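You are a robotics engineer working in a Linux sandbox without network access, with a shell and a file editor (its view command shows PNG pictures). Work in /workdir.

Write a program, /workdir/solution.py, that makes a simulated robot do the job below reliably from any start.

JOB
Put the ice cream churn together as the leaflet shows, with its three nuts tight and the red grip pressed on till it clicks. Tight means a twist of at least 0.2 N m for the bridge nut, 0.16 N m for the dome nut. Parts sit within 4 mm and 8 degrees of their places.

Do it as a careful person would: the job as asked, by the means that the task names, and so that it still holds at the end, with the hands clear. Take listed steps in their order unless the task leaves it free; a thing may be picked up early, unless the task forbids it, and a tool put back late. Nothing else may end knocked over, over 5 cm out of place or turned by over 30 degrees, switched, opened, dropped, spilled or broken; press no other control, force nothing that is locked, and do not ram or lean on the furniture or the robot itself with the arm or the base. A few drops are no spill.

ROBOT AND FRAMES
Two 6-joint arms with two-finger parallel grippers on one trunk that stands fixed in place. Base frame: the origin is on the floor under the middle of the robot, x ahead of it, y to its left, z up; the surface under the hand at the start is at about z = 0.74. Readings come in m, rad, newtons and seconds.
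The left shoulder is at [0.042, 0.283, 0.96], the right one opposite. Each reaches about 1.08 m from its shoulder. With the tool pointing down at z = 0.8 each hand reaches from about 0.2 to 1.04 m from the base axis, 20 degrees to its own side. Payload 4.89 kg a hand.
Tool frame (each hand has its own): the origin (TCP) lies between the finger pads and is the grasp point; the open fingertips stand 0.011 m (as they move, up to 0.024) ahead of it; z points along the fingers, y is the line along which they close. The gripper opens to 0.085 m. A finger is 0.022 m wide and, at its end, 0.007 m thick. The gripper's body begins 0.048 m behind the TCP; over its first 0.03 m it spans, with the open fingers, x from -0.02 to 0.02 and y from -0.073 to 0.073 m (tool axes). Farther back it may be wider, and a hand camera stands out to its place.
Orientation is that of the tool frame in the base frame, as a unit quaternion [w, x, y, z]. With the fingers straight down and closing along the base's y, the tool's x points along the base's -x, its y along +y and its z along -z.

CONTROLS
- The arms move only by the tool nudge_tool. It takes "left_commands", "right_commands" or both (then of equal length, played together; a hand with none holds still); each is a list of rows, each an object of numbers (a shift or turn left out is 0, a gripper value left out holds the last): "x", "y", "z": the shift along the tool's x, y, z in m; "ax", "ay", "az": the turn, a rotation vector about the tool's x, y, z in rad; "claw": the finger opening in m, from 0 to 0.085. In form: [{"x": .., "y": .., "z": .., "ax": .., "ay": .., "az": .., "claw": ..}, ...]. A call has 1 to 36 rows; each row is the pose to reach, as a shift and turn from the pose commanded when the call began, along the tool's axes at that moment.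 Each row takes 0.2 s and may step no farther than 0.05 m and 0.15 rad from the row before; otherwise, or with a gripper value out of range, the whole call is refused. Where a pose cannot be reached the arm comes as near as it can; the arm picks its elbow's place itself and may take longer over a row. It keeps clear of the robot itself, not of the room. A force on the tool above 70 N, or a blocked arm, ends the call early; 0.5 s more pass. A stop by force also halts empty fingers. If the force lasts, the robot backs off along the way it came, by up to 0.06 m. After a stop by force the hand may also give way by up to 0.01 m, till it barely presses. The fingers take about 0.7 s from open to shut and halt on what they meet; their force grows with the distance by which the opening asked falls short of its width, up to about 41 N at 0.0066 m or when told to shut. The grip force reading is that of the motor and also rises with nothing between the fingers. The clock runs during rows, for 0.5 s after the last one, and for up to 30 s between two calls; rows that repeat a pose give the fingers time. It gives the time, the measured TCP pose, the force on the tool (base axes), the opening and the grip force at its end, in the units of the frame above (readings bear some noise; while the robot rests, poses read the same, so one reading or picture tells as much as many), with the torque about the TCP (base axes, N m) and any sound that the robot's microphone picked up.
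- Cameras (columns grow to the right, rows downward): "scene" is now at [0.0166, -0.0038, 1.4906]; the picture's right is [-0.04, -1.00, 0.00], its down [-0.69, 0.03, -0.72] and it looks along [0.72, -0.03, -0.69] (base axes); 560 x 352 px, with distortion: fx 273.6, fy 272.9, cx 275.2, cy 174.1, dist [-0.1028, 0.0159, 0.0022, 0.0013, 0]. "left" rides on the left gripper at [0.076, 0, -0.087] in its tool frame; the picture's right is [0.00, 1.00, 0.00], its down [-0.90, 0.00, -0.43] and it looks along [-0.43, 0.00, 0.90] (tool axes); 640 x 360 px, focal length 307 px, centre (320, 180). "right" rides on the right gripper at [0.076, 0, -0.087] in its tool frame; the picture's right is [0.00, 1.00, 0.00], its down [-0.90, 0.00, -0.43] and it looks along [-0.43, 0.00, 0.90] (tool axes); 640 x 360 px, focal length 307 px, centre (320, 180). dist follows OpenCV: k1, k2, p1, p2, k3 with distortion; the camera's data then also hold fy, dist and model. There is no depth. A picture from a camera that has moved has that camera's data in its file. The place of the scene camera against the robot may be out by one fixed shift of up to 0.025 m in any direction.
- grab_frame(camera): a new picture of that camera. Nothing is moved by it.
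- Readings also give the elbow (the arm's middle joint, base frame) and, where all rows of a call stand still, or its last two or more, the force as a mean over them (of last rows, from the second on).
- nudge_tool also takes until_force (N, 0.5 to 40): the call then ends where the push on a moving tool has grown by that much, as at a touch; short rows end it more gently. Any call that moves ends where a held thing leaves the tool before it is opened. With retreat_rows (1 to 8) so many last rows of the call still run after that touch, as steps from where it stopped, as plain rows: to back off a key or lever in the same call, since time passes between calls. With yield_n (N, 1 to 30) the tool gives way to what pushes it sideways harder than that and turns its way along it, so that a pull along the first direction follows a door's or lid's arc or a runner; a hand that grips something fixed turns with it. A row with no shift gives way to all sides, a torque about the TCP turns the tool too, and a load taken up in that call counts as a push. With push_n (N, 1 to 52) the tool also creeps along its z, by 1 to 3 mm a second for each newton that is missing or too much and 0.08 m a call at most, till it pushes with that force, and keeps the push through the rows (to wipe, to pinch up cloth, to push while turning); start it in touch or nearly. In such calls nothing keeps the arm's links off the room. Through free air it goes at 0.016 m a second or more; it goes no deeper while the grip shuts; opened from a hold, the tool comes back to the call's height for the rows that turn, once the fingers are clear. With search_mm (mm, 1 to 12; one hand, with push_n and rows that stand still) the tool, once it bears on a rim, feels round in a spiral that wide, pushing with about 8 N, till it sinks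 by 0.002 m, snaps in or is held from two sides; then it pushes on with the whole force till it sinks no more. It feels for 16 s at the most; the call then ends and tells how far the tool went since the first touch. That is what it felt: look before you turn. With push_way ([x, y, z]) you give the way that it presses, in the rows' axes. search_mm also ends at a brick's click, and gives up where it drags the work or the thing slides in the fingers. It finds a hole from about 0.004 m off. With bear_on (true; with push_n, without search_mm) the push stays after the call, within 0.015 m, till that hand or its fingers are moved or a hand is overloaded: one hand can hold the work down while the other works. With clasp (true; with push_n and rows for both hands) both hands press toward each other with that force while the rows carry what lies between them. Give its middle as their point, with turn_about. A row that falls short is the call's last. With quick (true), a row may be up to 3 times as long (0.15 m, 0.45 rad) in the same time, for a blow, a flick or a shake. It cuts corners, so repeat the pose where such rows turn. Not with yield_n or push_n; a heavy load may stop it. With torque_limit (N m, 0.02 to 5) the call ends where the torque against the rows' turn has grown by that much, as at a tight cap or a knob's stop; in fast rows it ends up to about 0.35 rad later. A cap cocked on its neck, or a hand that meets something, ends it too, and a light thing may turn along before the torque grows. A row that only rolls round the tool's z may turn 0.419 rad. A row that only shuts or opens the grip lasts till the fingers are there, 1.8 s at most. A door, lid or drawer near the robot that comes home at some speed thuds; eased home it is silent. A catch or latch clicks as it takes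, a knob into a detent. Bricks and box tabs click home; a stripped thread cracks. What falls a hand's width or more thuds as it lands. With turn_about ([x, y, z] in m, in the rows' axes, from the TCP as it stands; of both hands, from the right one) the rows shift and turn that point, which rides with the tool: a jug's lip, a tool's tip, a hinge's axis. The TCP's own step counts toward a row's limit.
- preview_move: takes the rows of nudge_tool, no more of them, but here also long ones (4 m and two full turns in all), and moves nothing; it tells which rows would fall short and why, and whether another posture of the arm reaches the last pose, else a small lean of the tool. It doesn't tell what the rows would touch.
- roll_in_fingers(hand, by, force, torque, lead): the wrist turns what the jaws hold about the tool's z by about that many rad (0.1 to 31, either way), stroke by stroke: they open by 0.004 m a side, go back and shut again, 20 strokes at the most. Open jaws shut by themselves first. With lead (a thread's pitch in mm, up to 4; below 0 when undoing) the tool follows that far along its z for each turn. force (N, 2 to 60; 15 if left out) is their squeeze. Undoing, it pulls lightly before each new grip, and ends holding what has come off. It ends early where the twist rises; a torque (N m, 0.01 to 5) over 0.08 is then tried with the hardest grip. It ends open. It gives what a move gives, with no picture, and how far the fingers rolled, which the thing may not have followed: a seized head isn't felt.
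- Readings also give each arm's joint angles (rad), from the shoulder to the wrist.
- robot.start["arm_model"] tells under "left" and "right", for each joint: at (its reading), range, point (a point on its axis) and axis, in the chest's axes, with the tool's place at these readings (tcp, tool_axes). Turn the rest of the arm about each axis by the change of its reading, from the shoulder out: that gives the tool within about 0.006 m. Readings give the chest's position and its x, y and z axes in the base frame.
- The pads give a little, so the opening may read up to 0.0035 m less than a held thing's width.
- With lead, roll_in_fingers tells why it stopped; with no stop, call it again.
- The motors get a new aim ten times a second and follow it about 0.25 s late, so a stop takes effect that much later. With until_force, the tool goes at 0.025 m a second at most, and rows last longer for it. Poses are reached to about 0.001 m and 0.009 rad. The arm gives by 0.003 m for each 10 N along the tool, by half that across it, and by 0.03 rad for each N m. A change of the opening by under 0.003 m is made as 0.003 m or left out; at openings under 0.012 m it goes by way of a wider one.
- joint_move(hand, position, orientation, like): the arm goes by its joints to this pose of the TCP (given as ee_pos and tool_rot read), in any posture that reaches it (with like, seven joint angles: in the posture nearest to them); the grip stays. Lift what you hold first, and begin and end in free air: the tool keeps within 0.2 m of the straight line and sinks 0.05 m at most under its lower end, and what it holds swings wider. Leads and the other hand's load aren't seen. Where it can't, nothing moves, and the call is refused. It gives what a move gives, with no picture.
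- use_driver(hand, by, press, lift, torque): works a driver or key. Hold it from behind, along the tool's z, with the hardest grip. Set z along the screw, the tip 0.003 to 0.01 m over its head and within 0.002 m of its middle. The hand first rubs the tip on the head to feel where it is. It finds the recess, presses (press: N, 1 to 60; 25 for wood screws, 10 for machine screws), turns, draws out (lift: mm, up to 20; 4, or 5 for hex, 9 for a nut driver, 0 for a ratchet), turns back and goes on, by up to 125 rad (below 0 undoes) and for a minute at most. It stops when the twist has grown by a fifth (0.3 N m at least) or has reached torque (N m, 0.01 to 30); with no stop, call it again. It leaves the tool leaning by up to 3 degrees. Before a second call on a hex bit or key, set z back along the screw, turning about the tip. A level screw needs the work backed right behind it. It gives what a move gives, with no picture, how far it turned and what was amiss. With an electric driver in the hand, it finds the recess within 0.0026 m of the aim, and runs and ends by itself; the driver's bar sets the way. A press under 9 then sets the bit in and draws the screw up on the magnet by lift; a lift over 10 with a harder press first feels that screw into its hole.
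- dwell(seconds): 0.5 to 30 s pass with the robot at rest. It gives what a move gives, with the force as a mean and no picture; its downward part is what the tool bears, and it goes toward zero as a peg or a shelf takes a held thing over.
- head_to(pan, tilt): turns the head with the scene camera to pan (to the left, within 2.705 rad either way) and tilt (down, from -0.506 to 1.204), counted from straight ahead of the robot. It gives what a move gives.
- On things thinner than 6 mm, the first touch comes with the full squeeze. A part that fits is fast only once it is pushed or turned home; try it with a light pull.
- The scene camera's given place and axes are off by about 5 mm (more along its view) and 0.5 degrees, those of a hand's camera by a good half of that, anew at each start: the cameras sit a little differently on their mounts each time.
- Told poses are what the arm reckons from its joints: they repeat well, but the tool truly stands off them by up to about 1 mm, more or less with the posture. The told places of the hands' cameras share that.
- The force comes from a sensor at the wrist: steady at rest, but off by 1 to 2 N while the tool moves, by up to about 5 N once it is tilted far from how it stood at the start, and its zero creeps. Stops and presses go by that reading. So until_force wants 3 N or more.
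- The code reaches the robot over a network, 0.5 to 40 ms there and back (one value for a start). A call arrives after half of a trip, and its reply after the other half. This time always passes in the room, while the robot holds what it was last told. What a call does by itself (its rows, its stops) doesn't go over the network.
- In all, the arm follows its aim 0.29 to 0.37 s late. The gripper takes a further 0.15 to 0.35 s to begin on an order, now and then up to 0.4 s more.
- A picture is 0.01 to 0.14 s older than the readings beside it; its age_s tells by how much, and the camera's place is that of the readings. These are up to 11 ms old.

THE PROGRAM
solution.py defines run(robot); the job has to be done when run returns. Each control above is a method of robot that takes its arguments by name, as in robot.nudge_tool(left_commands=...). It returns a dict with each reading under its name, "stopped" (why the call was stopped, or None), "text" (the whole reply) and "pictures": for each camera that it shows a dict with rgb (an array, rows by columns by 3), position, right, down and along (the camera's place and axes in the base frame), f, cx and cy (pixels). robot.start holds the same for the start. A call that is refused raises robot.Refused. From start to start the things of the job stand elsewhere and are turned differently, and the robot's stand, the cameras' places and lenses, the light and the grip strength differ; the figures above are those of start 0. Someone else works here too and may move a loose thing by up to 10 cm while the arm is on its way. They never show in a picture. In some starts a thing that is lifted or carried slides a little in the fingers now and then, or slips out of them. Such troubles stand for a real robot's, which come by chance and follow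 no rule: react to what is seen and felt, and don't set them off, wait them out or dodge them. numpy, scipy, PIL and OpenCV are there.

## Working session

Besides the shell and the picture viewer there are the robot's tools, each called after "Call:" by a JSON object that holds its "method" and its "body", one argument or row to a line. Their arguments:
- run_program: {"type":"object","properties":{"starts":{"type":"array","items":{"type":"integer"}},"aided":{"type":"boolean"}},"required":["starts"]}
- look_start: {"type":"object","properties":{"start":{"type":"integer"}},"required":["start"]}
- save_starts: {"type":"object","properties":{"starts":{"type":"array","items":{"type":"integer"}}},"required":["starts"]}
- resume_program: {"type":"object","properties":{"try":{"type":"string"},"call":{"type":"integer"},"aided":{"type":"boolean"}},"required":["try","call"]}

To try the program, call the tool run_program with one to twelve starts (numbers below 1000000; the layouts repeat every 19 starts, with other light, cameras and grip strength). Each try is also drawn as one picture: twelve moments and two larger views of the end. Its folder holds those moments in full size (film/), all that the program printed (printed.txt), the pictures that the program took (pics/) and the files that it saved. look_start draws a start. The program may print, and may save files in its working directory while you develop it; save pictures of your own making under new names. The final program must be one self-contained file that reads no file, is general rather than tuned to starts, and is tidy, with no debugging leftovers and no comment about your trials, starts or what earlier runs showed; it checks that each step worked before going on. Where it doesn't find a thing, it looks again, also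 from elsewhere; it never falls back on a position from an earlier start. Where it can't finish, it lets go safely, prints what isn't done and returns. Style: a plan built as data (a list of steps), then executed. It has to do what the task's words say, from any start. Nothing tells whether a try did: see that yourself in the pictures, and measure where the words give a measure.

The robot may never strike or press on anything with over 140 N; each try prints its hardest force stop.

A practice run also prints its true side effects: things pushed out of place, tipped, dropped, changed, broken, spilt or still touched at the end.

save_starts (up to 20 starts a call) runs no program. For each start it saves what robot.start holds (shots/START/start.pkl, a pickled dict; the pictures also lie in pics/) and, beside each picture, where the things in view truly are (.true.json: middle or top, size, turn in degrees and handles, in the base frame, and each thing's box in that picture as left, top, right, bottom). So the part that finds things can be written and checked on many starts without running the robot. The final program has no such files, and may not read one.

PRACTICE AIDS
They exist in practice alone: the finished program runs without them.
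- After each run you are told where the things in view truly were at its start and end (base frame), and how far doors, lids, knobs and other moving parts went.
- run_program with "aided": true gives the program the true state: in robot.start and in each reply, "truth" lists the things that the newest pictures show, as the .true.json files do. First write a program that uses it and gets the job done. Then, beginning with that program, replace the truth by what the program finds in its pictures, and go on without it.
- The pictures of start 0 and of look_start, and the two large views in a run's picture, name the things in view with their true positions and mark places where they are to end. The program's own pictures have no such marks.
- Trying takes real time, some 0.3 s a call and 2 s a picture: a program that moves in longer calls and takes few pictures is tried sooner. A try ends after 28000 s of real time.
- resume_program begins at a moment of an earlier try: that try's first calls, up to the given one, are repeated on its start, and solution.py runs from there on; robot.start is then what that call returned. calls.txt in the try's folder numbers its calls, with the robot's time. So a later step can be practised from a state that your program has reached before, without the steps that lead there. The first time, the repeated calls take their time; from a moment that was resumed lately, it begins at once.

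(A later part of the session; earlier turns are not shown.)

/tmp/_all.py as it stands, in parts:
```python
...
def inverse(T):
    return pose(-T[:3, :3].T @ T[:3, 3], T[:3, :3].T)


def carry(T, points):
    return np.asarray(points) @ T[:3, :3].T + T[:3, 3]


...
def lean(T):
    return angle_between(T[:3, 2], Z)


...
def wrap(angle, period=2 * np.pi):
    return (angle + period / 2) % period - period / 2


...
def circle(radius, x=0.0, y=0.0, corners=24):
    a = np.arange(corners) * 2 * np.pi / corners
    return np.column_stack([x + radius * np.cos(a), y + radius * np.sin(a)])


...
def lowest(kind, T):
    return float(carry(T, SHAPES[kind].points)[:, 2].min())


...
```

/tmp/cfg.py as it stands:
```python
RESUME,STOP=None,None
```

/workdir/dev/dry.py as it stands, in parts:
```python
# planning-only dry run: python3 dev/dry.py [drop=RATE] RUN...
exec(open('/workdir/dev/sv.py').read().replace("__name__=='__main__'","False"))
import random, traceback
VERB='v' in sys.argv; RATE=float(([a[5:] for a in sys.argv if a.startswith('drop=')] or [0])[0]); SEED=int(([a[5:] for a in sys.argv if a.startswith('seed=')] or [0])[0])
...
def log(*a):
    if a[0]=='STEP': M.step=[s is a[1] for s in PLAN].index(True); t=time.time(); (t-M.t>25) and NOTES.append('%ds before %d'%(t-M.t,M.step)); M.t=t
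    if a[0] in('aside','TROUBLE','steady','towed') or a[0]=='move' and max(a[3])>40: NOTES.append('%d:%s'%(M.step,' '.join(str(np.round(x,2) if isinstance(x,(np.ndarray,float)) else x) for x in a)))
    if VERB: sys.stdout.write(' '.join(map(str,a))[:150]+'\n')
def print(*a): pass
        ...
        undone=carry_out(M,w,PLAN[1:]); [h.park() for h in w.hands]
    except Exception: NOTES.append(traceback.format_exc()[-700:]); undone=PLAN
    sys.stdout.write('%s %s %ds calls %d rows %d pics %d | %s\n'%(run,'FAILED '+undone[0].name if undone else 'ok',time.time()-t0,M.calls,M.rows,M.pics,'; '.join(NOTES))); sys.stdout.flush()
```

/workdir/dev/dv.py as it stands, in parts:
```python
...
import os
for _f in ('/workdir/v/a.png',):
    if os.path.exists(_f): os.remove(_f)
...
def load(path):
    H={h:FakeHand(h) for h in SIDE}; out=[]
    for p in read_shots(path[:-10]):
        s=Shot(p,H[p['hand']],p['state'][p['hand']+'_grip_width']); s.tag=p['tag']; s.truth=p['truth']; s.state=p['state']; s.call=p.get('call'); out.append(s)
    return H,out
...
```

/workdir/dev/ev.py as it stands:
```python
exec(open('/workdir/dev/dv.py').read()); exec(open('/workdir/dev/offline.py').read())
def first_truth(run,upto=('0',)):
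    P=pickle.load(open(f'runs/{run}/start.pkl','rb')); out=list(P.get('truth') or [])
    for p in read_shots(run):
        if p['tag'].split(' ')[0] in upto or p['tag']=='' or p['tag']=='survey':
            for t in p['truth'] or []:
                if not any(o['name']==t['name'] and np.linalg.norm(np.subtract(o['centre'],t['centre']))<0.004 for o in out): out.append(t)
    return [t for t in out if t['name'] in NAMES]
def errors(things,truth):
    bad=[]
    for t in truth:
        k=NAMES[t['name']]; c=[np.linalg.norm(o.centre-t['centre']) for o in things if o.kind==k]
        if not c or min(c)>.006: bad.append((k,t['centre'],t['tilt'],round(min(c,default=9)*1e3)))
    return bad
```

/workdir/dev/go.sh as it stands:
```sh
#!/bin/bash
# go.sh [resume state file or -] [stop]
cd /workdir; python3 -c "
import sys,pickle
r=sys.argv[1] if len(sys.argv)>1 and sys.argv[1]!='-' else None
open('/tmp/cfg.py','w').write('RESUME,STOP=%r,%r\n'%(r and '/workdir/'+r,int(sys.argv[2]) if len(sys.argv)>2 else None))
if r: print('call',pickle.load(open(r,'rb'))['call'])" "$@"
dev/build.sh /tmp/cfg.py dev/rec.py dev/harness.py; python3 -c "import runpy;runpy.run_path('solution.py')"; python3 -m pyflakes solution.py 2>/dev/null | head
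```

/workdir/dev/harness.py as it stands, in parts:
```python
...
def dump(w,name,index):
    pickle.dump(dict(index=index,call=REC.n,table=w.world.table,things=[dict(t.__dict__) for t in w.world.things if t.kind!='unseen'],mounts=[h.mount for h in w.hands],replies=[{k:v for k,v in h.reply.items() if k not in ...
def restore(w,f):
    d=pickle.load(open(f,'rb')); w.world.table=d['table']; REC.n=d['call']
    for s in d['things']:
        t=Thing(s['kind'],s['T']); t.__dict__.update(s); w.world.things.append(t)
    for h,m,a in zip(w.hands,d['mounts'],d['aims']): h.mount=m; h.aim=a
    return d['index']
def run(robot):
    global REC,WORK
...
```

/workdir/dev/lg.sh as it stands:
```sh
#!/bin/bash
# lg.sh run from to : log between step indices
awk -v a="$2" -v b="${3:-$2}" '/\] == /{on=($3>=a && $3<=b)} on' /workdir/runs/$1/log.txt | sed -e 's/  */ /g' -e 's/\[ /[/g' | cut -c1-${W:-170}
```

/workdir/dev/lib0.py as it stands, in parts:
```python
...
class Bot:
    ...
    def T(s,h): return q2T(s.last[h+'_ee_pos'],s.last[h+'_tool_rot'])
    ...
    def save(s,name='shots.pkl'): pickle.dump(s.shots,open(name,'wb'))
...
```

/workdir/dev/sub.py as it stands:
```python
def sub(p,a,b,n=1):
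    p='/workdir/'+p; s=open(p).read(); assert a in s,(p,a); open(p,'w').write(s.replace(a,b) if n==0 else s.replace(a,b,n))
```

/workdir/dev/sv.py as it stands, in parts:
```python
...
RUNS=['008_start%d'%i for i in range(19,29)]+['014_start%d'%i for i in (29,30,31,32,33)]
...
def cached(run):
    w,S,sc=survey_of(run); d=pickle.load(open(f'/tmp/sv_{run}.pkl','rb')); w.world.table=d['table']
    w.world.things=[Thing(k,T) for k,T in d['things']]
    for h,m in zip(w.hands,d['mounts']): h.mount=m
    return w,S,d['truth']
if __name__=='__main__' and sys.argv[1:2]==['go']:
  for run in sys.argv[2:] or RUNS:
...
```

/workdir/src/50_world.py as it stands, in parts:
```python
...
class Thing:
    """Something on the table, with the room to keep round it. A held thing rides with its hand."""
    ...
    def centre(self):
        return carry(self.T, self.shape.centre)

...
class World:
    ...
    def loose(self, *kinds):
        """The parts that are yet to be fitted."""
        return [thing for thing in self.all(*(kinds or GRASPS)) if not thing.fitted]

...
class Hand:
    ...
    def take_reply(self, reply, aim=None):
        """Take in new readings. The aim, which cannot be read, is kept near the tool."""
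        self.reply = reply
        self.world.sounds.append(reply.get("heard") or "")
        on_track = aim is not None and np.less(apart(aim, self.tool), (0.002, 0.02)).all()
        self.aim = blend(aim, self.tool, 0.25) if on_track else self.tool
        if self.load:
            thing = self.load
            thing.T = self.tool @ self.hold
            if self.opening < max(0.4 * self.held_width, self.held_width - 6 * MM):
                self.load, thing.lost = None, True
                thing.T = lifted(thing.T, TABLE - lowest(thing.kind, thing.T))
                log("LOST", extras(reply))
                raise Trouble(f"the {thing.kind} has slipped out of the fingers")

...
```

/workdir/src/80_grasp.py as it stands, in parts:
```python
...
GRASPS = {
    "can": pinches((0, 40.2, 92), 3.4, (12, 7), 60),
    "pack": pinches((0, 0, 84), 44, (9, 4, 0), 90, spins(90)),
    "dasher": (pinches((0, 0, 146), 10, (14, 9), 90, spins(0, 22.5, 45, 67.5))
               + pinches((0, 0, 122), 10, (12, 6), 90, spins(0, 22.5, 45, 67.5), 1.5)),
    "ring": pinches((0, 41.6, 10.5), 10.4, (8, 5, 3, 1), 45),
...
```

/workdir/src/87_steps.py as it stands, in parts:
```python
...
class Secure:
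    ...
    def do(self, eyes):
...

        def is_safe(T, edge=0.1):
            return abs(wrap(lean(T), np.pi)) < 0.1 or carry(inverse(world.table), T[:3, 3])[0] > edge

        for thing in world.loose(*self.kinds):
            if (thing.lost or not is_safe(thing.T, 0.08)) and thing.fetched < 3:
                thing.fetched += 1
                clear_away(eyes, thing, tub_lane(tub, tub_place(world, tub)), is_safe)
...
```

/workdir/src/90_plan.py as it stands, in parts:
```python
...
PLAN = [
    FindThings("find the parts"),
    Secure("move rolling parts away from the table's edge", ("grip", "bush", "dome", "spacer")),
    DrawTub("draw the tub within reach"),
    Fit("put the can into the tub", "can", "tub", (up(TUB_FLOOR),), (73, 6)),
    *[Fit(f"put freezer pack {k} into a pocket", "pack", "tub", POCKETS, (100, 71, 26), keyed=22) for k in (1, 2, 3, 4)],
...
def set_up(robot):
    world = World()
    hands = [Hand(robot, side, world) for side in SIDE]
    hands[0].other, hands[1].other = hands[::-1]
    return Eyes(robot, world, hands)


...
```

```bash
cd /workdir; cat src/60_find.py; sed -n 1,127p src/30_arm.py
```

```text
# ----------------------------------------------------------------------------- finding things


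def grid_over(T, xs, ys):
    return carry(T, np.stack(np.broadcast_arrays(xs[:, None], ys[None], 0.0), -1))


def find_table(shots):
    """The pose of the middle of the table's front edge, x pointing over the table, and how well it shows."""
    cell, band = 0.01, 4
    xs, ys = np.arange(0.25, 1.45, cell), np.arange(-1.1, 1.1, cell)
    top = np.pad(np.ones((50, round(TABLE_WIDTH / cell)), np.float32), ((band, 0), (band, band)))
    border = top - cv2.blur(top, (2 * band + 1,) * 2, borderType=cv2.BORDER_REPLICATE)
    sides = grain_of(np.dstack([255 * top] * 3))[..., 0]
    best = (-np.inf, None)
    for yaw in np.radians(np.arange(-90, 90.1, 1.5)):
        T = shift(z=TABLE) @ turn(Z, yaw)
        grid, score = grid_over(T, xs, ys), 0
        for shot in shots:
            runs = grain_of(shot.plan(shot.smooth, grid))[..., 0] * cv2.erode(shot.plan(shot.clear_view(), grid), None)
            score += cv2.matchTemplate(shot.plan(shot.mask("grey") - 0.5, grid), border, cv2.TM_CCORR) / border.clip(0).sum()
            score += cv2.matchTemplate(runs, sides, cv2.TM_CCORR) / np.abs(sides).sum()
        row, column = np.unravel_index(score.argmax(), score.shape)
        if score.max() > best[0]:
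            best = score.max(), T @ shift(xs[row + band] - cell / 2, ys[column + band] + (TABLE_WIDTH - cell) / 2)
    return best[1], best[0]


def lying(*degrees, about=X):
    return [turn(about, np.radians(d)) for d in degrees]


UPRIGHT = [np.eye(4)]
# The ways a thing can rest, each with the turn after which it looks the same and the steps in which that is tried.
RESTS = {
    "leaflet": [(R, 360, 60) for R in UPRIGHT],
    "board": [(R, 180, 45) for R in UPRIGHT],
    "tub": [(R, 180, 24) for R in UPRIGHT],
    "bridge": [(R, 180, 45) for R in lying(0, 90)],
    "pack": [(R, 180, 12) for R in lying(0, 90) + lying(90, about=Y)],
    "can": [(R, 0, 1) for R in UPRIGHT] + [(R, 360, 24) for R in lying(10, 90)],
    "ring": [(R, 0, 1) for R in lying(0, 180)],
    "lid": [(R, 0, 1) for R in lying(0, 180)],
    "dasher": [(R, 90, 8) for R in UPRIGHT] + [(R @ turn(Z, np.pi / 4), 360, 60) for R in lying(90)],
    "crank": [(R, 360, 30) for R in lying(0, 90, -90, 150)],
    "grip": [(R, 0, 1) for R in lying(0, 180)] + [(R, 360, 16) for R in lying(88)],
    "nut": [(R, 0, 1) for R in lying(0, 180)] + [(R, 360, 14) for R in lying(43, 90)],
    "bush": [(R, 0, 1) for R in lying(0, 180)] + [(R, 360, 14) for R in lying(35, 90)],
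    "dome": [(R, 0, 1) for R in lying(0, 180)] + [(R, 360, 8) for R in lying(30, 90, 135)],
    "spacer": [(R, 0, 1) for R in UPRIGHT] + [(R, 360, 8) for R in lying(35)] + [(R, 180, 6) for R in lying(90)],
}
SUPPORT = {"leaflet": TABLE, "board": TABLE, "tub": TABLE, "bridge": 0.754}


def set_on(shape, R, place):
    """The pose with orientation R whose middle is over a place and whose lowest point is at that place's height."""
    low = (shape.points @ R[2, :3]).min()
    return pose(np.subtract(place, (*(R[:2, :3] @ shape.centre), low)), R[:3, :3])


@functools.cache
def rest_poses(kind, way):
    R, period, count = RESTS[kind][way]
    return [set_on(SHAPES[kind], turn(Z, np.radians(period) * k / count) @ R, (0, 0, 0)) for k in range(count)]


CELL, LEVEL, MARGIN = 0.003, 0.008, 85


@functools.cache
def probes(kind, way, index):
    """Where a resting thing, seen from above, has edges and paint: cell, level and weight, by kind of map."""
    shape, T = SHAPES[kind], rest_poses(kind, way)[index]
    points, along, out, paints, outline = shape.edges(carry(inverse(T), (0, 0, 2.0)), 2 * MM)
    points, along, out = carry(T, points), along @ T[:3, :3].T, out @ T[:3, :3].T
    rows = np.flatnonzero(np.abs(along[:, 2]) < 0.5)
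    rows = rows[np.unique(np.linspace(0, len(rows) - 1, 70).astype(int))]
    normals = unit(along[rows, 1::-1] * (1, -1))
    normals *= np.where((normals * out[rows, :2]).sum(1) < 0, -1, 1)[:, None]
    levels = np.round((points[rows, 2] + SUPPORT.get(kind, 0.745) - TABLE) / LEVEL).astype(int)
    found = []
    for point, normal, level_, paint, rim in zip(points[rows, :2], normals, levels, paints[rows], outline[rows]):
        cells = np.round((point + np.outer((0, -3, 5), normal) * MM) / CELL).astype(int)
        across, slanted = doubled(normal[::-1]) / len(rows)
        found += [("across", level_, *cells[0], across), ("slanted", level_, *cells[0], slanted)]
        if paint and rim:
            share = 0.6 / (outline[rows] & (paints[rows] != "")).sum()
            found += [(paint, level_, *cells[1], share), (paint, level_, *cells[2], -0.7 * share)]
    if kind == "dasher" and lean(T) < 0.1:
        found += [("upright", level_, 0, 0, 0.15) for level_ in range(11, 22)]
    return found


class PlanView:
    """Several pictures laid over one another as seen from above, level by level."""

    def __init__(self, shots, corner, length, width):
        self.shots, self.corner, self.maps = shots, corner, {}
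        self.size = round(length / CELL), round(width / CELL)

    def layer(self, name, level_):
        if (name, level_) not in self.maps:
            fine = (np.arange(2 * count) / 2 - 0.25 for count in self.size)
            grid = grid_over(self.corner @ shift(z=level_ * LEVEL), *(CELL * steps for steps in fine))
            total = seen = 0
            for shot in self.shots:
                if name in PAINTS:
                    total += shot.plan(shot.mask(name), grid[::2, ::2])[..., None]
                    seen += shot.plan(shot.clear_view(), grid[::2, ::2])
                else:
                    shown = cv2.erode(shot.plan(shot.clear_view(), grid), np.ones((5, 5)))
                    runs = grain_of(shot.plan(shot.smooth, grid)) * shown[..., None]
                    runs = cv2.resize(runs, self.size[::-1], interpolation=cv2.INTER_AREA)
                    outward_ = unit(((grid[::2, ::2] - shot.camera[:3, 3]) @ self.corner[:3, :3])[..., 1::-1])
                    upright = cv2.GaussianBlur(-(runs * doubled(outward_)).sum(-1), (0, 0), 1.2)
                    total += np.dstack([runs, upright.astype(np.float32)])
                    seen += shown[::2, ::2]
            for k, key in enumerate([name] if name in PAINTS else ["across", "slanted", "upright"]):
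                self.maps[key, level_] = np.float16(cv2.GaussianBlur(total[..., k] / (seen + 0.5), (0, 0), 0.7))
        return self.maps[name, level_]

    def candidates(self, kind, way, taken, count):
        """The likeliest poses of a kind of thing that rests in a given way, away from the things given as taken."""
        rows, columns = self.size
        best, which = np.full(self.size, -1.0, np.float32), np.zeros(self.size, int)
        padded = functools.cache(lambda *key: np.pad(np.float32(self.layer(*key)), MARGIN))
        for index in range(len(rest_poses(kind, way))):
            votes = np.zeros(self.size, np.float32)
            for name, level_, i, j, weight in probes(kind, way, index):
                window = padded(name, level_)[MARGIN + i:MARGIN + i + rows, MARGIN + j:MARGIN + j + columns]
                cv2.scaleAdd(window, float(weight), votes, votes)
            which[votes > best] = index
            best = np.maximum(best, votes)
        for shape, T in taken:
            cells = carry(inverse(self.corner) @ T, shape.skin)[:, 1::-1] / CELL
            cv2.fillConvexPoly(best, cv2.convexHull(np.round(cells).astype(np.int32)), -1)
        found = []
        for _ in range(count):
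            i, j = np.unravel_index(best.argmax(), self.size)
            height = SUPPORT.get(kind, 0.745) - TABLE
            found.append((float(best[i, j]), self.corner @ shift(i * CELL, j * CELL, height) @ rest_poses(kind, way)[which[i, j]]))
            cv2.circle(best, (int(j), int(i)), int(np.clip(SHAPES[kind].radius / 2 / CELL, 4, 10)), -1, -1)
        return found


LOOSE = stiffness((0.01, 0.01, 0.004), (0.15, 0.15, 0.3))
FLAT = stiffness((0.02, 0.02, 0.0003), (0.0005, 0.0005, 0.3))


def lowest(kind, T):
    return float(carry(T, SHAPES[kind].points)[:, 2].min())


def tops_at(points, things):
    """How high the table, or the things on it, stand at the given places."""
    eye = points.mean(0) + 3 * Z
    rays = unit(points - eye)
    depths = [depth_of(shape.solids, carry(inverse(T), eye), rays @ T[:3, :3]) for shape, T in things]
    return np.max([np.full(len(points), TABLE)] + [eye[2] + depth * rays[:, 2] for depth in depths], 0)


def plausibility(kind, T, others):
    """One for a pose at which a thing rests on what is under it, less if it is sunk into that, floats or is overturned."""
    skin = carry(T, SHAPES[kind].skin)
    clear = skin[:, 2] - tops_at(skin, others)
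    return ramp(np.percentile(clear, 10), -0.0065, -0.003) * ramp(clear.min(), 0.018, 0.009) * (0.85 if lean(T) > 2 else 1)


def best_fit(kind, guesses, shots, others):
    """The pose near one of the guesses at which a resting thing fits the pictures best, after how well it does."""
    shape, always_flat = SHAPES[kind], SUPPORT.get(kind) == TABLE

    def tried(guess):
        T, matches = fit(shape, guess, shots, FLAT if always_flat else LOOSE, others, (12, 6, 3) if always_flat else (6, 3, 2))
        return agreement(matches, T) * (1 if always_flat else plausibility(kind, T, others)), T

    score, T = max(map(tried, guesses), key=first)
    if lean(T) > 0.3:
        score, T = max((score, T), tried(about(carry(T, shape.centre), turn(Z, np.pi)) @ T), key=first)
    return score, T


def all_rests(kind, point, others):
    floor = min(tops_at(point[None], others)[0], TABLE + 0.03)
    return [shift(*point[:2], floor) @ T for way in range(len(RESTS[kind])) for T in rest_poses(kind, way)]


def sightings(kind, view, others, taken):
    """The places where a kind of thing may be, as (score, pose), the likeliest first."""
    shape, places = SHAPES[kind], []
    guesses = sorted((guess for way in range(len(RESTS[kind])) for guess in view.candidates(kind, way, taken, 2)), key=first)[::-1]
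    for vote, T in guesses:
        if kind == "dasher" or vote >= 0.55 * guesses[0][0]:
            middle = carry(T, shape.centre)
            same = [group for point, group in places if np.linalg.norm((point - middle)[:2]) < 0.012]
            if same:
                same[0].append(T)
            else:
                places.append((middle, [T] + (all_rests(kind, middle, others) if shape.radius < 0.025 and len(places) < 4 else [])))
    return sorted((best_fit(kind, group, view.shots, others) for _, group in places), key=first)[::-1] or [(0.0, np.eye(4))]


# ----------------------------------------------------------------------------- the robot's own body

SIDE = {"left": 1, "right": -1}
UPPER_ARM, FOREARM, WRIST_SIDE, WRIST_OUT, HAND_LENGTH = 0.425, 0.392, 0.134, 0.1, 0.242
JOINT_LOW = np.array([-2.9, -1.6, 0.25, -1.1, 0.22, -3.0])
JOINT_HIGH = np.array([2.9, 1.9, 2.75, 4.7, 2.9, 3.0])
WIDE_OPEN = 0.085


def shoulder(side):
    return np.array([0.06, 0.42 * SIDE[side], 0.96])


def joints_for(side, tools):
    """Joint angles (elbow up) for tool poses; NaN where a pose is out of reach."""
    s, tools = SIDE[side], np.asarray(tools)
    x, z = tools[..., :3, 0], tools[..., :3, 2]
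    c = tools[..., :3, 3] - HAND_LENGTH * z - shoulder(side)
    with np.errstate(invalid="ignore"):
        pan = np.arctan2(c[..., 1], c[..., 0]) + s * np.arcsin(WRIST_SIDE / np.hypot(c[..., 0], c[..., 1]))
        out = np.stack([np.cos(pan), np.sin(pan), 0 * pan], -1)
        across = np.cross(Z, out)
        link = unit(np.cross(z, across))
        w = c - WRIST_OUT * link
        r, h = (w * out).sum(-1), w[..., 2]
        elbow = np.arccos((r * r + h * h - UPPER_ARM ** 2 - FOREARM ** 2) / (2 * UPPER_ARM * FOREARM))
        lift = np.arctan2(r, h) - np.arctan2(FOREARM * np.sin(elbow), UPPER_ARM + FOREARM * np.cos(elbow))
        pitch = lift + elbow - np.arctan2(-link[..., 2], (link * out).sum(-1))
        yaw = np.arccos(np.clip(-s * (z * across).sum(-1), -1, 1))
        roll = -s * np.arctan2((np.cross(x, link) * z).sum(-1), -(x * link).sum(-1))
        q = np.stack([-s * pan, lift, elbow, wrap(pitch - 1.8) + 1.8, yaw, roll], -1)
        within = ((q >= JOINT_LOW) & (q <= JOINT_HIGH)).all(-1)
    return np.where(within[..., None], q, np.nan)


def arm_chain(side, q):
    """Shoulder, elbow and wrist points of an arm, its inward direction and its tool pose."""
    s, out = SIDE[side], level(-SIDE[side] * q[0])
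    inward = -s * np.cross(Z, out)
    elbow = shoulder(side) + UPPER_ARM * (np.sin(q[1]) * out + np.cos(q[1]) * Z)
    wrist1 = elbow + FOREARM * (np.sin(q[1] + q[2]) * out + np.cos(q[1] + q[2]) * Z)
    wrist2 = wrist1 + WRIST_SIDE * inward
    pitch = q[1] + q[2] - q[3]
    link = np.cos(pitch) * out - np.sin(pitch) * Z
    wrist3 = wrist2 + WRIST_OUT * link
    z = np.cos(q[4]) * inward - np.sin(q[4]) * (np.cos(pitch) * Z + np.sin(pitch) * out)
    tool = frame(wrist3 + HAND_LENGTH * z, z, -link) @ turn(Z, -s * q[5])
    return [shoulder(side), elbow, wrist1, wrist2, wrist3], inward, tool


def reachable(side, tools):
    return np.isfinite(joints_for(side, tools)).all(-1)


def tip_ahead(opening):
    """How far the fingertips stand ahead of the tool's origin: they swing forward as they shut."""
    swing = 0.0376 - (WIDE_OPEN - opening) / 2
    return np.sqrt(0.0571 ** 2 - swing ** 2) - 0.0322


def beads(start, end, radius, step):
    count = max(2, int(np.ceil(np.linalg.norm(np.subtract(end, start)) / step - 1e-6)) + 1)
    return np.column_stack([np.linspace(start, end, count), np.full(count, radius)])


def lattice(xs, ys, zs, radius):
    return np.array([(x, y, z, radius) for x in xs for y in ys for z in zs], float)


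def finger_joints(opening):
    """Pad face and tip, and the (y, z) of a finger's two lower pivots and its outer knuckle, in mm."""
    face, tip = opening / 2 / MM, tip_ahead(opening) / MM
    swing = np.radians(30 - 37 * opening / WIDE_OPEN)
    knuckle = (30.6 + 31 * np.cos(swing), -83 + 38 * np.sin(swing))
    return face, tip, (face + 7.5, tip - 46.5), (face + 25, tip - 51), knuckle


@functools.cache
def gripper_balls(opening_mm):
    """Balls (x, y, z, radius) that cover the gripper, with a little room round all but the fingers."""
    face, tip, inner, outer, knuckle = finger_joints(opening_mm * MM)
    finger = [lattice(np.linspace(-10, 10, 5), (face + 1, face + 6), tip - np.array([1, 5, 10, 17, 24, 31, 37]), 1),
              lattice((-6, 0, 6), [face + 11], tip - np.array([8, 14, 21, 28, 35]), 2)]
    for x in (-8, 8):
        finger += [beads((x, *inner), (x, *outer), 7.5, 9), beads((x, *outer), (x, *knuckle), 9, 10)]
    finger += [beads((x, *inner), (x, 12.7, -79), 7.5, 9) for x in (-12, 0, 12)]
    finger = np.vstack(finger)
    body = [lattice((-9, 0, 9), (-15, -5, 5, 15), [-56], 8), lattice([0], (-24, 0, 24), [-82], 24),
            lattice((-24, 0, 24), (-16, 16), [-118], 19), beads((0, 0, -140), (0, 0, -200), 44, 20),
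            lattice([-45], (-8, 8), (-94, -112), 17), lattice([81], (-4, 4), [-100], 22), lattice([55], [0], [-115], 14)]
    return np.vstack([finger, finger * (1, -1, 1, 1)] + body) * MM


@functools.cache
def finger_shape(opening_mm):
    """The fingers as far as they show in the hand's own camera; only the pads' edges are looked for."""
    face, tip, inner, outer, knuckle = finger_joints(opening_mm * MM)
    corner = circle(3, corners=12)[:4]
    outline = [(-11, tip - 37.5), (11, tip - 37.5), *(corner + (8, tip - 3)), *(corner[::-1] * (-1, 1) + (-8, tip - 3))]
    pads, links = [], []
    for at in (np.eye(4), turn(Z, np.pi)):
        pads += [Block(outline, face + a, face + b, at=at @ turn(X, np.pi / 2)) for a, b in ((0, 1.5), (1.5, 6.6))]
        links.append(Block(rectangle(13, 6, 0, face + 10), tip - 45, tip - 5, at=at))
        for a, b, width in ((inner, outer, 28), (outer, knuckle, 28), (inner, (12.7, -79), 39)):
            start, run = np.array([0, *a]), np.array([0, *b]) - (0, *a)
            links.append(Block(rectangle(width, 13), -6, np.linalg.norm(run) + 6, at=at @ frame(start * MM, run, X)))
    return Shape(pads, links)


def arm_balls(side, q):
    """Balls that cover an arm from its shoulder to its flange, with room to spare."""
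    (base, elbow, wrist1, wrist2, wrist3), inward, tool = arm_chain(side, q)
    link, z = unit(wrist3 - wrist2), tool[:3, 2]
    return np.vstack([beads(base + 0.14 * inward, elbow + 0.14 * inward, 0.055, 0.06),
                      beads(elbow, elbow + 0.14 * inward, 0.07, 0.07), beads(elbow, wrist1, 0.052, 0.05),
                      beads(wrist1, wrist2, 0.06, 0.045), beads(wrist2 - 0.03 * link, wrist3, 0.058, 0.04),
                      beads(wrist3 - 0.03 * z, wrist3 + 0.02 * z, 0.056, 0.03)])


def placed(T, balls):
    return np.column_stack([carry(T, balls[:, :3]), balls[:, 3]])


def gap_between(balls, others):
    return float((cdist(balls[:, :3], others[:, :3]) - balls[:, 3:] - others[:, 3]).min())
```

```bash
cd /workdir; export OMP_NUM_THREADS=1; python3 - <<'EOF'
exec(open('/workdir/dev/sub.py').read())
sub('dev/harness.py',"    return d['index']\n","    return d['index']+(int(f.split('runs/')[1][:3])<=18)\n")
EOF
dev/go.sh runs/018_start62/state8.pkl 10; ls /tmp/sv_* | wc -l; cat > /tmp/risk.py <<'EOF'
exec(open('/workdir/dev/sv.py').read().replace("__name__=='__main__'","False"))
for run in RUNS:
    d=pickle.load(open(f'/tmp/sv_{run}.pkl','rb'))
    print(run,int(run.split('start')[1])%19,[(k,round(carry(inverse(d['table']),T[:3,3])[0],3),round(np.degrees(lean(T)))) for k,T in d['things'] if k in('grip','bush','dome','spacer','nut') and (carry(inverse(d['table']),T[:3,3])[0]<.1)])
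EOF
python3 /tmp/risk.py
```

```text
call 227
15
008_start19 0 [('bush', np.float64(0.099), 2), ('nut', np.float64(0.037), 3)]
008_start20 1 [('grip', np.float64(0.053), 87), ('nut', np.float64(0.039), 105)]
008_start21 2 [('nut', np.float64(0.077), 2)]
008_start22 3 [('dome', np.float64(0.063), 18), ('nut', np.float64(0.068), 1)]
008_start23 4 [('dome', np.float64(0.046), 29)]
008_start24 5 [('grip', np.float64(-0.01), 86), ('bush', np.float64(0.047), 4), ('spacer', np.float64(0.05), 6)]
008_start25 6 []
008_start26 7 [('nut', np.float64(0.064), 7)]
008_start27 8 [('bush', np.float64(0.04), 7)]
008_start28 9 [('nut', np.float64(0.055), 5)]
014_start29 10 [('grip', np.float64(0.096), 88), ('nut', np.float64(0.042), 46)]
014_start30 11 []
014_start31 12 [('nut', np.float64(0.037), 44)]
014_start32 13 [('grip', np.float64(0.08), 87), ('bush', np.float64(0.036), 90), ('nut', np.float64(0.093), 2)]
014_start33 14 [('nut', np.float64(0.063), 2)]
```

Call:
{"method": "resume_program", "body": {
  "try": "018_start62",
  "call": 227,
  "aided": true
}}

```text
start 62: the program ran to its end; ended at 565 s after 30 calls; force stops 0; side effects: none; picture: runs/019_start62/film.png
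truly, at the start (base frame, m): churn tub middle [0.796, -0.077, 0.82], turned 177.0 degrees; cream can middle [0.86, 0.132, 0.798], turned -93.0 degrees; freezer pack middle [0.876, 0.302, 0.795], turned 171.0 degrees; freezer pack middle [0.699, 0.364, 0.795], turned 10.0 degrees; freezer pack middle [0.914, 0.209, 0.795], turned 168.0 degrees; freezer pack middle [0.8, 0.422, 0.749], turned -9.0 degrees; churn dasher middle [0.722, -0.48, 0.836], turned 140.0 degrees; rim ring middle [0.727, 0.136, 0.754], turned 51.0 degrees; churn lid middle [0.732, 0.288, 0.76], turned -93.0 degrees; churn bridge middle [0.636, 0.233, 0.761], turned -93.0 degrees; brass bush middle [0.622, -0.398, 0.758], turned 145.0 degrees; short spacer middle [0.625, -0.321, 0.754], turned 46.0 degrees; churn crank middle [0.837, -0.495, 0.762], turned 159.0 degrees; bridge nut middle [0.926, -0.384, 0.757], turned -179.0 degrees; bridge nut middle [0.805, -0.236, 0.757], turned 4.0 degrees; dome nut middle [0.924, -0.472, 0.758], turned 157.0 degrees
truly, at the end (base frame, m): churn tub middle [0.697, -0.038, 0.82], turned 175.0 degrees; cream can middle [0.697, -0.037, 0.804], turned -109.0 degrees; freezer pack middle [0.743, 0.001, 0.801], turned 131.0 degrees; freezer pack middle [0.736, -0.083, 0.801], turned 41.0 degrees; freezer pack middle [0.659, 0.008, 0.801], turned 40.0 degrees; freezer pack middle [0.651, -0.076, 0.801], turned 130.0 degrees; churn dasher middle [0.697, -0.037, 0.846], turned 176.0 degrees; rim ring middle [0.696, -0.037, 0.851], turned 55.0 degrees; churn lid middle [0.732, 0.288, 0.76], turned -93.0 degrees; churn bridge middle [0.636, 0.233, 0.761], turned -93.0 degrees; brass bush middle [0.622, -0.398, 0.758], turned 145.0 degrees; short spacer middle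 [0.625, -0.321, 0.754], turned 46.0 degrees; churn crank middle [0.837, -0.495, 0.762], turned 159.0 degrees; bridge nut middle [0.926, -0.384, 0.757], turned -179.0 degrees; bridge nut middle [0.805, -0.236, 0.757], turned 4.0 degrees; dome nut middle [0.924, -0.472, 0.758], turned 158.0 degrees
done 431
```

```bash
cd /workdir; W=170 dev/lg.sh 019_start62 0 9999 | tail -20; python3 - <<'EOF'
import pickle,glob
for r in ('008_start20','008_start24','018_start58','014_start32'):
    P=pickle.load(open(f'/workdir/runs/{r}/start.pkl','rb'))
    print(r,[(t['name'],t.get('middle'),t.get('size')) for t in P.get('truth',[]) if 'grip' in t['name']])
EOF
```

```text
[227] == 9 put the rim ring on the can real 369 sim 499
[231] locate ring 0.16 0.64 [0.727 0.1372 0.755 ] 0 0.749
[231] move right 0.7 [30, 30]
[235] pregrasp ring 0.48 [0. -0.1 0.1 5.2 -0.6 1.2]
[238] gripped None 9.6 10.4 [-0.1 -0.3 -0.2 4.2 3.2 2.6] [-1. -0.5 1. ]
[244] hold ring 0.67 [1.1 -1. -2. 22.3 4.4 -2.3] firm 0.67 old 0.35
[244] seat can 0.83 [-0.4 0.2 0.9 2.2 3. -0. ] [0.6953 -0.0368 0.7555]
[247] peck row 32 (right): F 6.5 [0.1 -0.3 0. -0.9 0.7 2.3] [0.1 -0.8 0.4]
[248] hold ring 0.59 [-0.4 -0.2 -1.8 34.4 4.4 -18.5] firm 0.47 old 0.29
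[251] peck row 8 (right): F 6.2 [0.6 -0.2 0. -4.9 -1.7 2.1] [-0.5 -0.9 0.7]
[252] hold ring 0.67 [0. -0. 0. 1.5 1.7 -0.8] firm 0.67 old 0.67
[257] confirm ring 0.7 [0.4 0.4 0.8 3.6 -5.4 -0. ]
[257] {'nudge_tool': (21, 52), 'grab_frame': (9, 5)} cpu 6
008_start20 []
008_start24 []
018_start58 []
014_start32 []
```

```bash
cd /workdir; export OMP_NUM_THREADS=1; grep -n "class Secure" -A20 src/87_steps.py; python3 - <<'EOF'
exec(open('/workdir/dev/sub.py').read())
sub('src/87_steps.py','''        def is_safe(T, edge=0.1):
            return abs(wrap(lean(T), np.pi)) < 0.1 or carry(inverse(world.table), T[:3, 3])[0] > edge

        for thing in world.loose(*self.kinds):
            if (thing.lost or not is_safe(thing.T, 0.08)) and thing.fetched < 3:
''','''        def is_safe(T, from_edge=0.12):
            return abs(wrap(lean(T), np.pi)) < 0.8 or carry(inverse(world.table), T[:3, 3])[0] > from_edge

        for thing in world.loose(*self.kinds):
            if (thing.lost or not is_safe(thing.T, 0.085)) and thing.fetched < 3:
''')
EOF
timeout 570 python3 -u dev/dry.py 008_start20 008_start24 014_start32 2>&1 | cut -c1-700
```

```text
15:class Secure:
16-    """Where a round part lies so that it could roll off the table, try to move it to a safe place."""
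17-    name: str
18-    kinds: tuple
19-
20-    def do(self, eyes):
21-        world, tub = eyes.world, eyes.world.all("tub")[0]
22-
23-        def is_safe(T, edge=0.1):
24-            return abs(wrap(lean(T), np.pi)) < 0.1 or carry(inverse(world.table), T[:3, 3])[0] > edge
25-
26-        for thing in world.loose(*self.kinds):
27-            if (thing.lost or not is_safe(thing.T, 0.08)) and thing.fetched < 3:
28-                thing.fetched += 1
29-                clear_away(eyes, thing, tub_lane(tub, tub_place(world, tub)), is_safe)
30-
31-
32-@dataclass(frozen=True)
33-class DrawTub:
34-    """Slide the tub to within handy reach, then measure it and the cameras from close by."""
35-    name: str
008_start20 ok 41s calls 363 rows 3493 pics 162 | 1:aside grip 88 [ 0.7  -0.28  0.76]; 2:towed None [0 0 0]; 7:move left 1.4 [45, 45]; 14:move right 1.4 [33, 75]; 20:steady 0.0 left [ 0.14  0.85 -0.5 ]; 22:move right 0.7 [28, 60]
008_start24 ok 44s calls 386 rows 3675 pics 170 | 1:aside grip 0 [ 0.72 -0.36  0.75]; 2:towed None [0 0 0]; 7:aside pack 0 [0.79 0.46 0.74]; 18:aside crank 0 [ 0.68 -0.22  0.75]; 20:steady 0.0 left [-0.25  0.83 -0.5 ]
014_start32 ok 44s calls 382 rows 3614 pics 166 | 1:aside grip 0 [ 0.69 -0.21  0.75]; 1:aside bush 0 [ 0.66 -0.3   0.75]; 2:towed None [0 0 0]; 20:steady 0.0 left [ 0.26  0.83 -0.5 ]
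```

```bash
cd /workdir; export OMP_NUM_THREADS=1; timeout 575 python3 -u dev/dry.py drop=0.06 seed=1 008_start19 008_start21 008_start22 008_start23 008_start25 008_start26 008_start27 2>&1 | sed -E 's/[0-9]+:(move|steady|towed)[^;]*(;|$)//g; s/has slipped out of the fingers//g' | cut -c1-900
```

```text
008_start19 ok 45s calls 373 rows 3609 pics 168 |  DROP pack lean 89; 5:TROUBLE the pack ; 5:aside pack 0 [ 0.67 -0.4   0.75];   
008_start21 FAILED put freezer pack 4 into a pocket 154s calls 111 rows 1141 pics 59 | DROP pack lean 89; 5:TROUBLE the pack ;   DROP pack lean 89; 7:TROUBLE the pack ; 7:TROUBLE no grasp on the pack was found; 7:TROUBLE no grasp on the pack was found; 7:TROUBLE no grasp on the pack was found; 7:TROUBLE no grasp on the pack was found; 7:TROUBLE no grasp on the pack was found; 7:TROUBLE no grasp on the pack was found
008_start22 FAILED put freezer pack 4 into a pocket 368s calls 158 rows 1677 pics 79 |  DROP pack lean 89; 5:TROUBLE the pack ; 5:aside nut 0 [ 0.72 -0.3   0.75]; 5:TROUBLE no grasp on the pack was found; 81s before 5;  DROP pack lean 0; 5:TROUBLE the pack ; 6:aside pack 0 [0.72 0.54 0.74]; 7:TROUBLE no grasp on the pack was found; 38s before 7; 7:TROUBLE no grasp on the pack was found; 35s before 7; 7:TROUBLE no grasp on the pack was found; 37s before 7; 7:TROUBLE no grasp on the pack was found; 39s before 7; 7:TROUBLE no grasp on the pack was found; 38s before 7; 7:TROUBLE no grasp on the pack was found; 38s before 7; 7:TROUBLE no grasp on the pack was found
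```

```bash
cd /workdir; export OMP_NUM_THREADS=1; cat dev/offline.py; python3 - <<'EOF'
exec(open('/workdir/dev/sub.py').read())
sub('dev/dry.py',"    if VERB: sys","""    if a[0]=='TROUBLE' and 'slipped' not in str(a[1]):
        M.tr=getattr(M,'tr',0)+1
        pickle.dump(dict(index=M.step,table=w.world.table,things=[dict(t.__dict__) for t in w.world.things],mounts=[h.mount for h in w.hands],aims=[h.aim for h in w.hands],run=run),open('/workdir/v/stuck_%s_%d.pkl'%(run[-2:],SEED),'wb'))
        if M.tr>=2: raise RuntimeError('stuck')
    if VERB: sys""")
sub('dev/dry.py',"NOTES.append(traceback.format_exc()[-700:]); undone=PLAN","NOTES.append('' if getattr(M,'tr',0)>=2 else traceback.format_exc()[-700:]); undone=PLAN[M.step:]")
EOF
cat > dev/stuck.py <<'EOF'
exec(open('/workdir/dev/sv.py').read().replace("__name__=='__main__'","False"))
def log(*a): pass
def stuck(name):
    d=pickle.load(open(f'/workdir/v/stuck_{name}.pkl','rb'))
    class R: start=pickle.load(open('/workdir/runs/%s/start.pkl'%d['run'],'rb'))
    w=set_up(R); w.world.table=d['table']
    for s in d['things']:
        t=Thing(s['kind'],s['T']); t.__dict__.update(s); w.world.things.append(t)
    for h,m in zip(w.hands,d['mounts']): h.mount=m
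    return w,PLAN[d['index']]
def topview(w,kind=None,S=700):
    im=np.full((int(.8*S),int(1.3*S),3),255,np.uint8); px=lambda p:np.c_[(0.65-p[:,1])*S,(1.2-p[:,0])*S].astype(np.int32)
    cv2.polylines(im,[px(carry(w.world.table,np.array([[0,-.6,0],[0,.6,0],[.85,.6,0],[.85,-.6,0]])))],True,(0,0,0))
    for t in w.world.things:
        c=(255,0,0) if t.kind==kind and not t.fitted else (170,170,170) if t.kind in('board','leaflet') else (0,0,0)
        if t.kind=='board': cv2.polylines(im,[cv2.convexHull(px(t.skin))],True,c); continue
        for p in px(t.skin): cv2.circle(im,tuple(map(int,p)),0,c,-1)
        if not t.fitted and t.kind in GRASPS: cv2.putText(im,t.kind,tuple(map(int,px(t.centre[None])[0]+8)),0,.35,(0,0,255))
    return im
if __name__=='__main__':
    ims=[]
    for n in sys.argv[1:]:
        w,s=stuck(n); k=getattr(s,'kind',None); ims.append(topview(w,k))
        print(n,s.name,[(t.centre.round(3),t.T[2,:3].round(2),round(lowest(k,t.T),3)) for t in w.world.loose(k)])
    from PIL import Image; Image.fromarray(np.vstack(ims)).save('/workdir/v/a.png')
EOF
timeout 400 python3 -u dev/dry.py drop=0.06 seed=1 008_start21 008_start22 2>&1 | cut -c1-100; python3 dev/stuck.py 21_1 22_1
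```

```text
exec(open('/workdir/dev/dims.py').read())
def world_of(st):
    H,S,poses,P=survey_data(st); f=f'/tmp/w{st}.pkl'
    if not os.path.exists(f):
        sc=Shot(P['pictures']['scene']); T0,_=find_table(S+[sc]); V=PlanView(S,T0@shift(-.03,-.63),.72,1.26); found=[]
        for kind in ['tub','board','board','leaflet','bridge','lid','ring','pack','pack','pack','pack','can','dasher','crank','grip','bush','dome','spacer','nut','nut']:
            o=[(SHAPES[k],T) for k,T in found]
            a,T=sighting(kind,PlanView(S+[sc],T0@shift(.42,-.5),.4,1.0) if kind=='leaflet' else V,o,[(SHAPES[k],T) for k,T in found if k!='board' or kind=='board'])
            tt=[Tt for k,Tt,_ in poses if k==kind and np.linalg.norm(carry(Tt,SHAPES[k].centre)-carry(T,SHAPES[k].centre))<.015]
            if lean(T)<.06: T=pose(T[:3,3])@turn(Z,heading(T))
            found.append((kind,T))
        pickle.dump((T0,found),open(f,'wb'))
    W=World(); W.table,found=pickle.load(open(f,'rb'))
    for k,T in found:
        if k not in('board','tub','leaflet'):
            lo=lowest(k,T); T=moved(T,Z*(min((TABLE,BOARD,.756),key=lambda z:abs(z-lo))-lo))
        W.things.append(Thing(k,squared_up(k,T),0 if k=='board' else .003))
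        if k=='board':
            B=T@turn(Z,np.pi*(abs(heading(inverse(W.table)@T))>1.57)); W.things.append(Thing('racks' if (inverse(W.table)@T)[1,3]>0 else 'holders',B,.001))
    class R: start=P
    hands=[Hand(R,h,W) for h in SIDE]
    return W,hands

def why(hand,tool,w):
    q=joints_for(hand.side,tool); W=hand.world
    b=hand.balls(tool,q,w); r=W.room(b[:,None]); i=r.argmin(); ng=len(gripper_balls(round(w/MM)))
    who=[t.kind for t in W.things if W.room(b[i][None,None],[t])[0]>r[i]+1e-6]
    return '%.0fmm %s %s'%(r[i]*1e3,'grip%s'%np.round(carry(inverse(tool),b[i,:3])*1e3) if i<ng else 'arm%d'%(i-ng),who or 'room%s'%b[i,:3])
def skewed(G,deg):
    return [Grasp(g.at@about((0,0,tip_ahead(g.width)),turn(X,np.radians(d)))@shift(z=-back),g.width,g.cost) for g in G for d in (deg,-deg) for back in (g.width/2*np.sin(np.radians(deg)),)]
def any_pick(hands,th,G):
    starts=th.T@likenesses(th.kind); opts=[]
    for h in hands:
        for g in G:
            c=strain(h.side,starts@g.at)+.5*strain(h.side,lifted(starts@g.at,LIFT)); opts.append((g.cost+c.min(),h,g,c))
    opts=[o for o in sorted(opts,key=first) if np.isfinite(o[0])]
    for _,h,g,c in opts:
        r=first_free(h,th,starts,c,g,LIFT,(.016,.008))
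        if r: return 'ok %s lean %.0f cost %.1f'%(h.side,np.degrees(angle_between((r[0]@g.at)[:3,2],-Z)),g.cost)
    if not opts: return 'unreachable'
    return 'blocked: '+' | '.join(why(h,starts[c.argmin()]@g.at,g.width+.008) for _,h,g,c in opts[:3])
def log(*a): pass
def extras(r): return {}
def worker_at(run,index):
    d=pickle.load(open(f'/workdir/runs/{run}/'+(f'state{index}' if isinstance(index,int) else index)+'.pkl','rb'))
    class R: start=dict(d['replies'][1],**{k:v for k,v in d['replies'][0].items() if k.startswith('left')})
    w=set_up(R); w.world.table=d['table']
    for s in d['things']:
        if not isinstance(s,dict): s=dict(zip(('kind','T','margin','fitted'),s))
        t=Thing(s['kind'],s['T']); t.__dict__.update(s); w.world.things.append(t)
    for h,m,r in zip(w.hands,d['mounts'],d['replies']): h.mount=m; h.reply=r; h.aim=h.tool
    return w
008_start21 FAILED put freezer pack 4 into a pocket 59s calls 102 rows 1069 pics 51 | DROP pack lean
008_start22 FAILED put freezer pack 4 into a pocket 131s calls 145 rows 1535 pics 67 | 2:towed None 
21_1 put freezer pack 4 into a pocket [(array([ 1.028, -0.247,  0.762]), array([-1.,  0.,  0.]), 0.74)]
22_1 put freezer pack 4 into a pocket [(array([ 0.712, -0.125,  0.77 ]), array([-1.,  0.,  0.]), 0.748)]
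```

View /workdir/v/a.png

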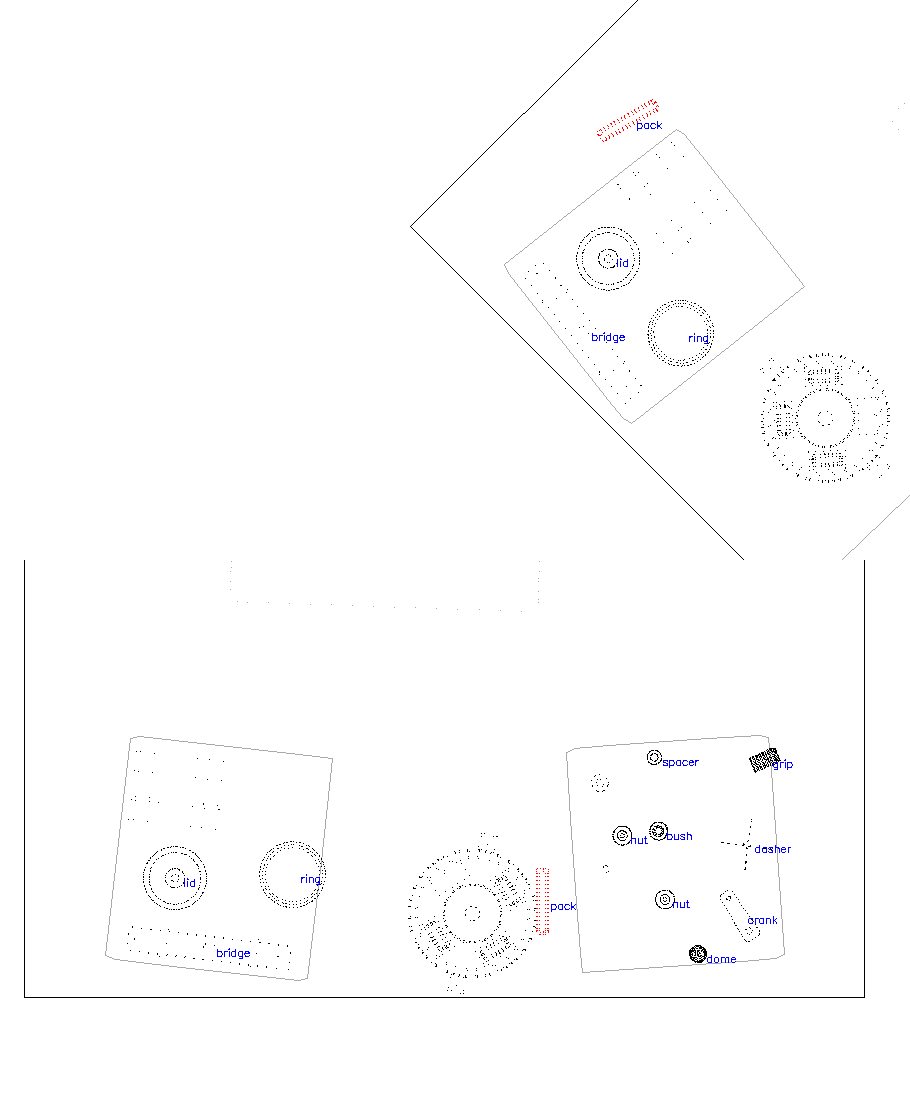

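```bash
cd /workdir; for f in runs/01[1-8]_*/log.txt; do grep -A14 "LOST" $f | grep -E "LOST|locate|aside|TROUBLE no" | awk -v r=$(echo $f|cut -d/ -f2) '{print r, $0}' | cut -c1-130 | head -8; done | grep -v "^$" | sed -E 's/LOST.*/LOST/' | head -80
```

```text
014_start31 [321] LOST
014_start31 [331] locate nut 0.47 0.52 [ 0.7396 -0.2395  0.7574] 0 0.7485
014_start31 [338] LOST
014_start31 [348] locate nut 0.43 0.47 [ 0.74   -0.0868  0.749 ] 0 0.7401
014_start38 [336] LOST
014_start38 [347] locate pack 0.71 0.75 [0.9219 0.1094 0.7867] 0 0.7393
014_start38 [371] locate dasher 0.48 0.53 [ 0.9183 -0.2835  0.8368] 0 0.7485
014_start38 [560] LOST
014_start38 [571] locate bush 0.52 0.62 [ 0.6762 -0.2922  0.7579] 0 0.7479
014_start38 [578] LOST
014_start38 [660] locate bush 0.46 0.5 [ 0.6758 -0.2135  0.761 ] 88 0.7483
014_start38 [660] aside bush 0 [ 0.665 -0.405  0.748]
016_start34 [146] LOST
016_start34 [156] locate pack 0.7 0.71 [0.7041 0.4728 0.7621] 90 0.7402
016_start34 [156] aside pack 0 [0.64  0.085 0.74 ]
016_start34 [174] locate pack 0.65 0.67 [0.6402 0.0855 0.7873] 0 0.7399
016_start36 [578] LOST
016_start36 [588] locate bush 0.49 0.63 [ 0.7292 -0.3722  0.7583] 180 0.7485
016_start36 [588] aside bush 180 [ 0.64   -0.18    0.7676]
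016_start36 [604] locate bush 0.47 0.6 [ 0.6391 -0.1803  0.7581] 180 0.7483
016_start36 [604] aside bush 180 [ 0.73   -0.375   0.7676]
016_start36 [691] LOST
016_start36 [701] locate bush 0.46 0.63 [ 0.7307 -0.3756  0.7582] 180 0.7484
016_start36 [701] aside bush 180 [ 0.64   -0.18    0.7676]
016_start48 [446] LOST
016_start48 [456] locate ring 0.17 0.66 [0.775  0.2413 0.7552] 0 0.7492
016_start50 [298] LOST
018_start53 [112] LOST
018_start53 [123] locate pack 0.54 0.67 [0.8633 0.2821 0.7948] 0 0.7474
018_start53 [129] LOST
018_start53 [140] locate pack 0.54 0.67 [0.8641 0.2805 0.7951] 0 0.7477
018_start53 [165] locate pack 0.74 0.73 [0.7076 0.468  0.7613] 90 0.7394
018_start55 [255] LOST
018_start55 [265] locate ring 0.59 0.66 [0.7393 0.2242 0.7549] 0 0.7489
018_start55 [289] locate lid 0.74 0.77 [0.7143 0.327  0.7606] 0 0.7485
018_start60 [303] LOST
018_start60 [314] locate bridge 0.71 0.77 [0.6474 0.3519 0.7608] 0 0.7559
018_start60 [338] locate nut 0.49 0.52 [ 0.8059 -0.2395  0.7576] 0 0.7487
018_start62 [450] LOST
018_start62 [462] locate bridge 0.62 0.65 [0.6774 0.1782 0.7569] 2 0.7473
018_start62 [462] TROUBLE no grasp on the bridge was found
018_start62 [466] locate bridge 0.63 0.66 [0.6773 0.1783 0.7569] 2 0.7473
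018_start62 [466] TROUBLE no grasp on the bridge was found
018_start62 [470] locate bridge 0.64 0.66 [0.6773 0.1784 0.7568] 2 0.7472
018_start62 [470] TROUBLE no grasp on the bridge was found
018_start62 [474] locate bridge 0.63 0.66 [0.6774 0.1785 0.7565] 2 0.7469
018_start65 [233] LOST
018_start65 [243] locate ring 0.16 0.67 [0.7855 0.2125 0.7541] 0 0.7481
018_start65 [267] locate lid 0.72 0.75 [0.7416 0.3746 0.76  ] 0 0.7478
```

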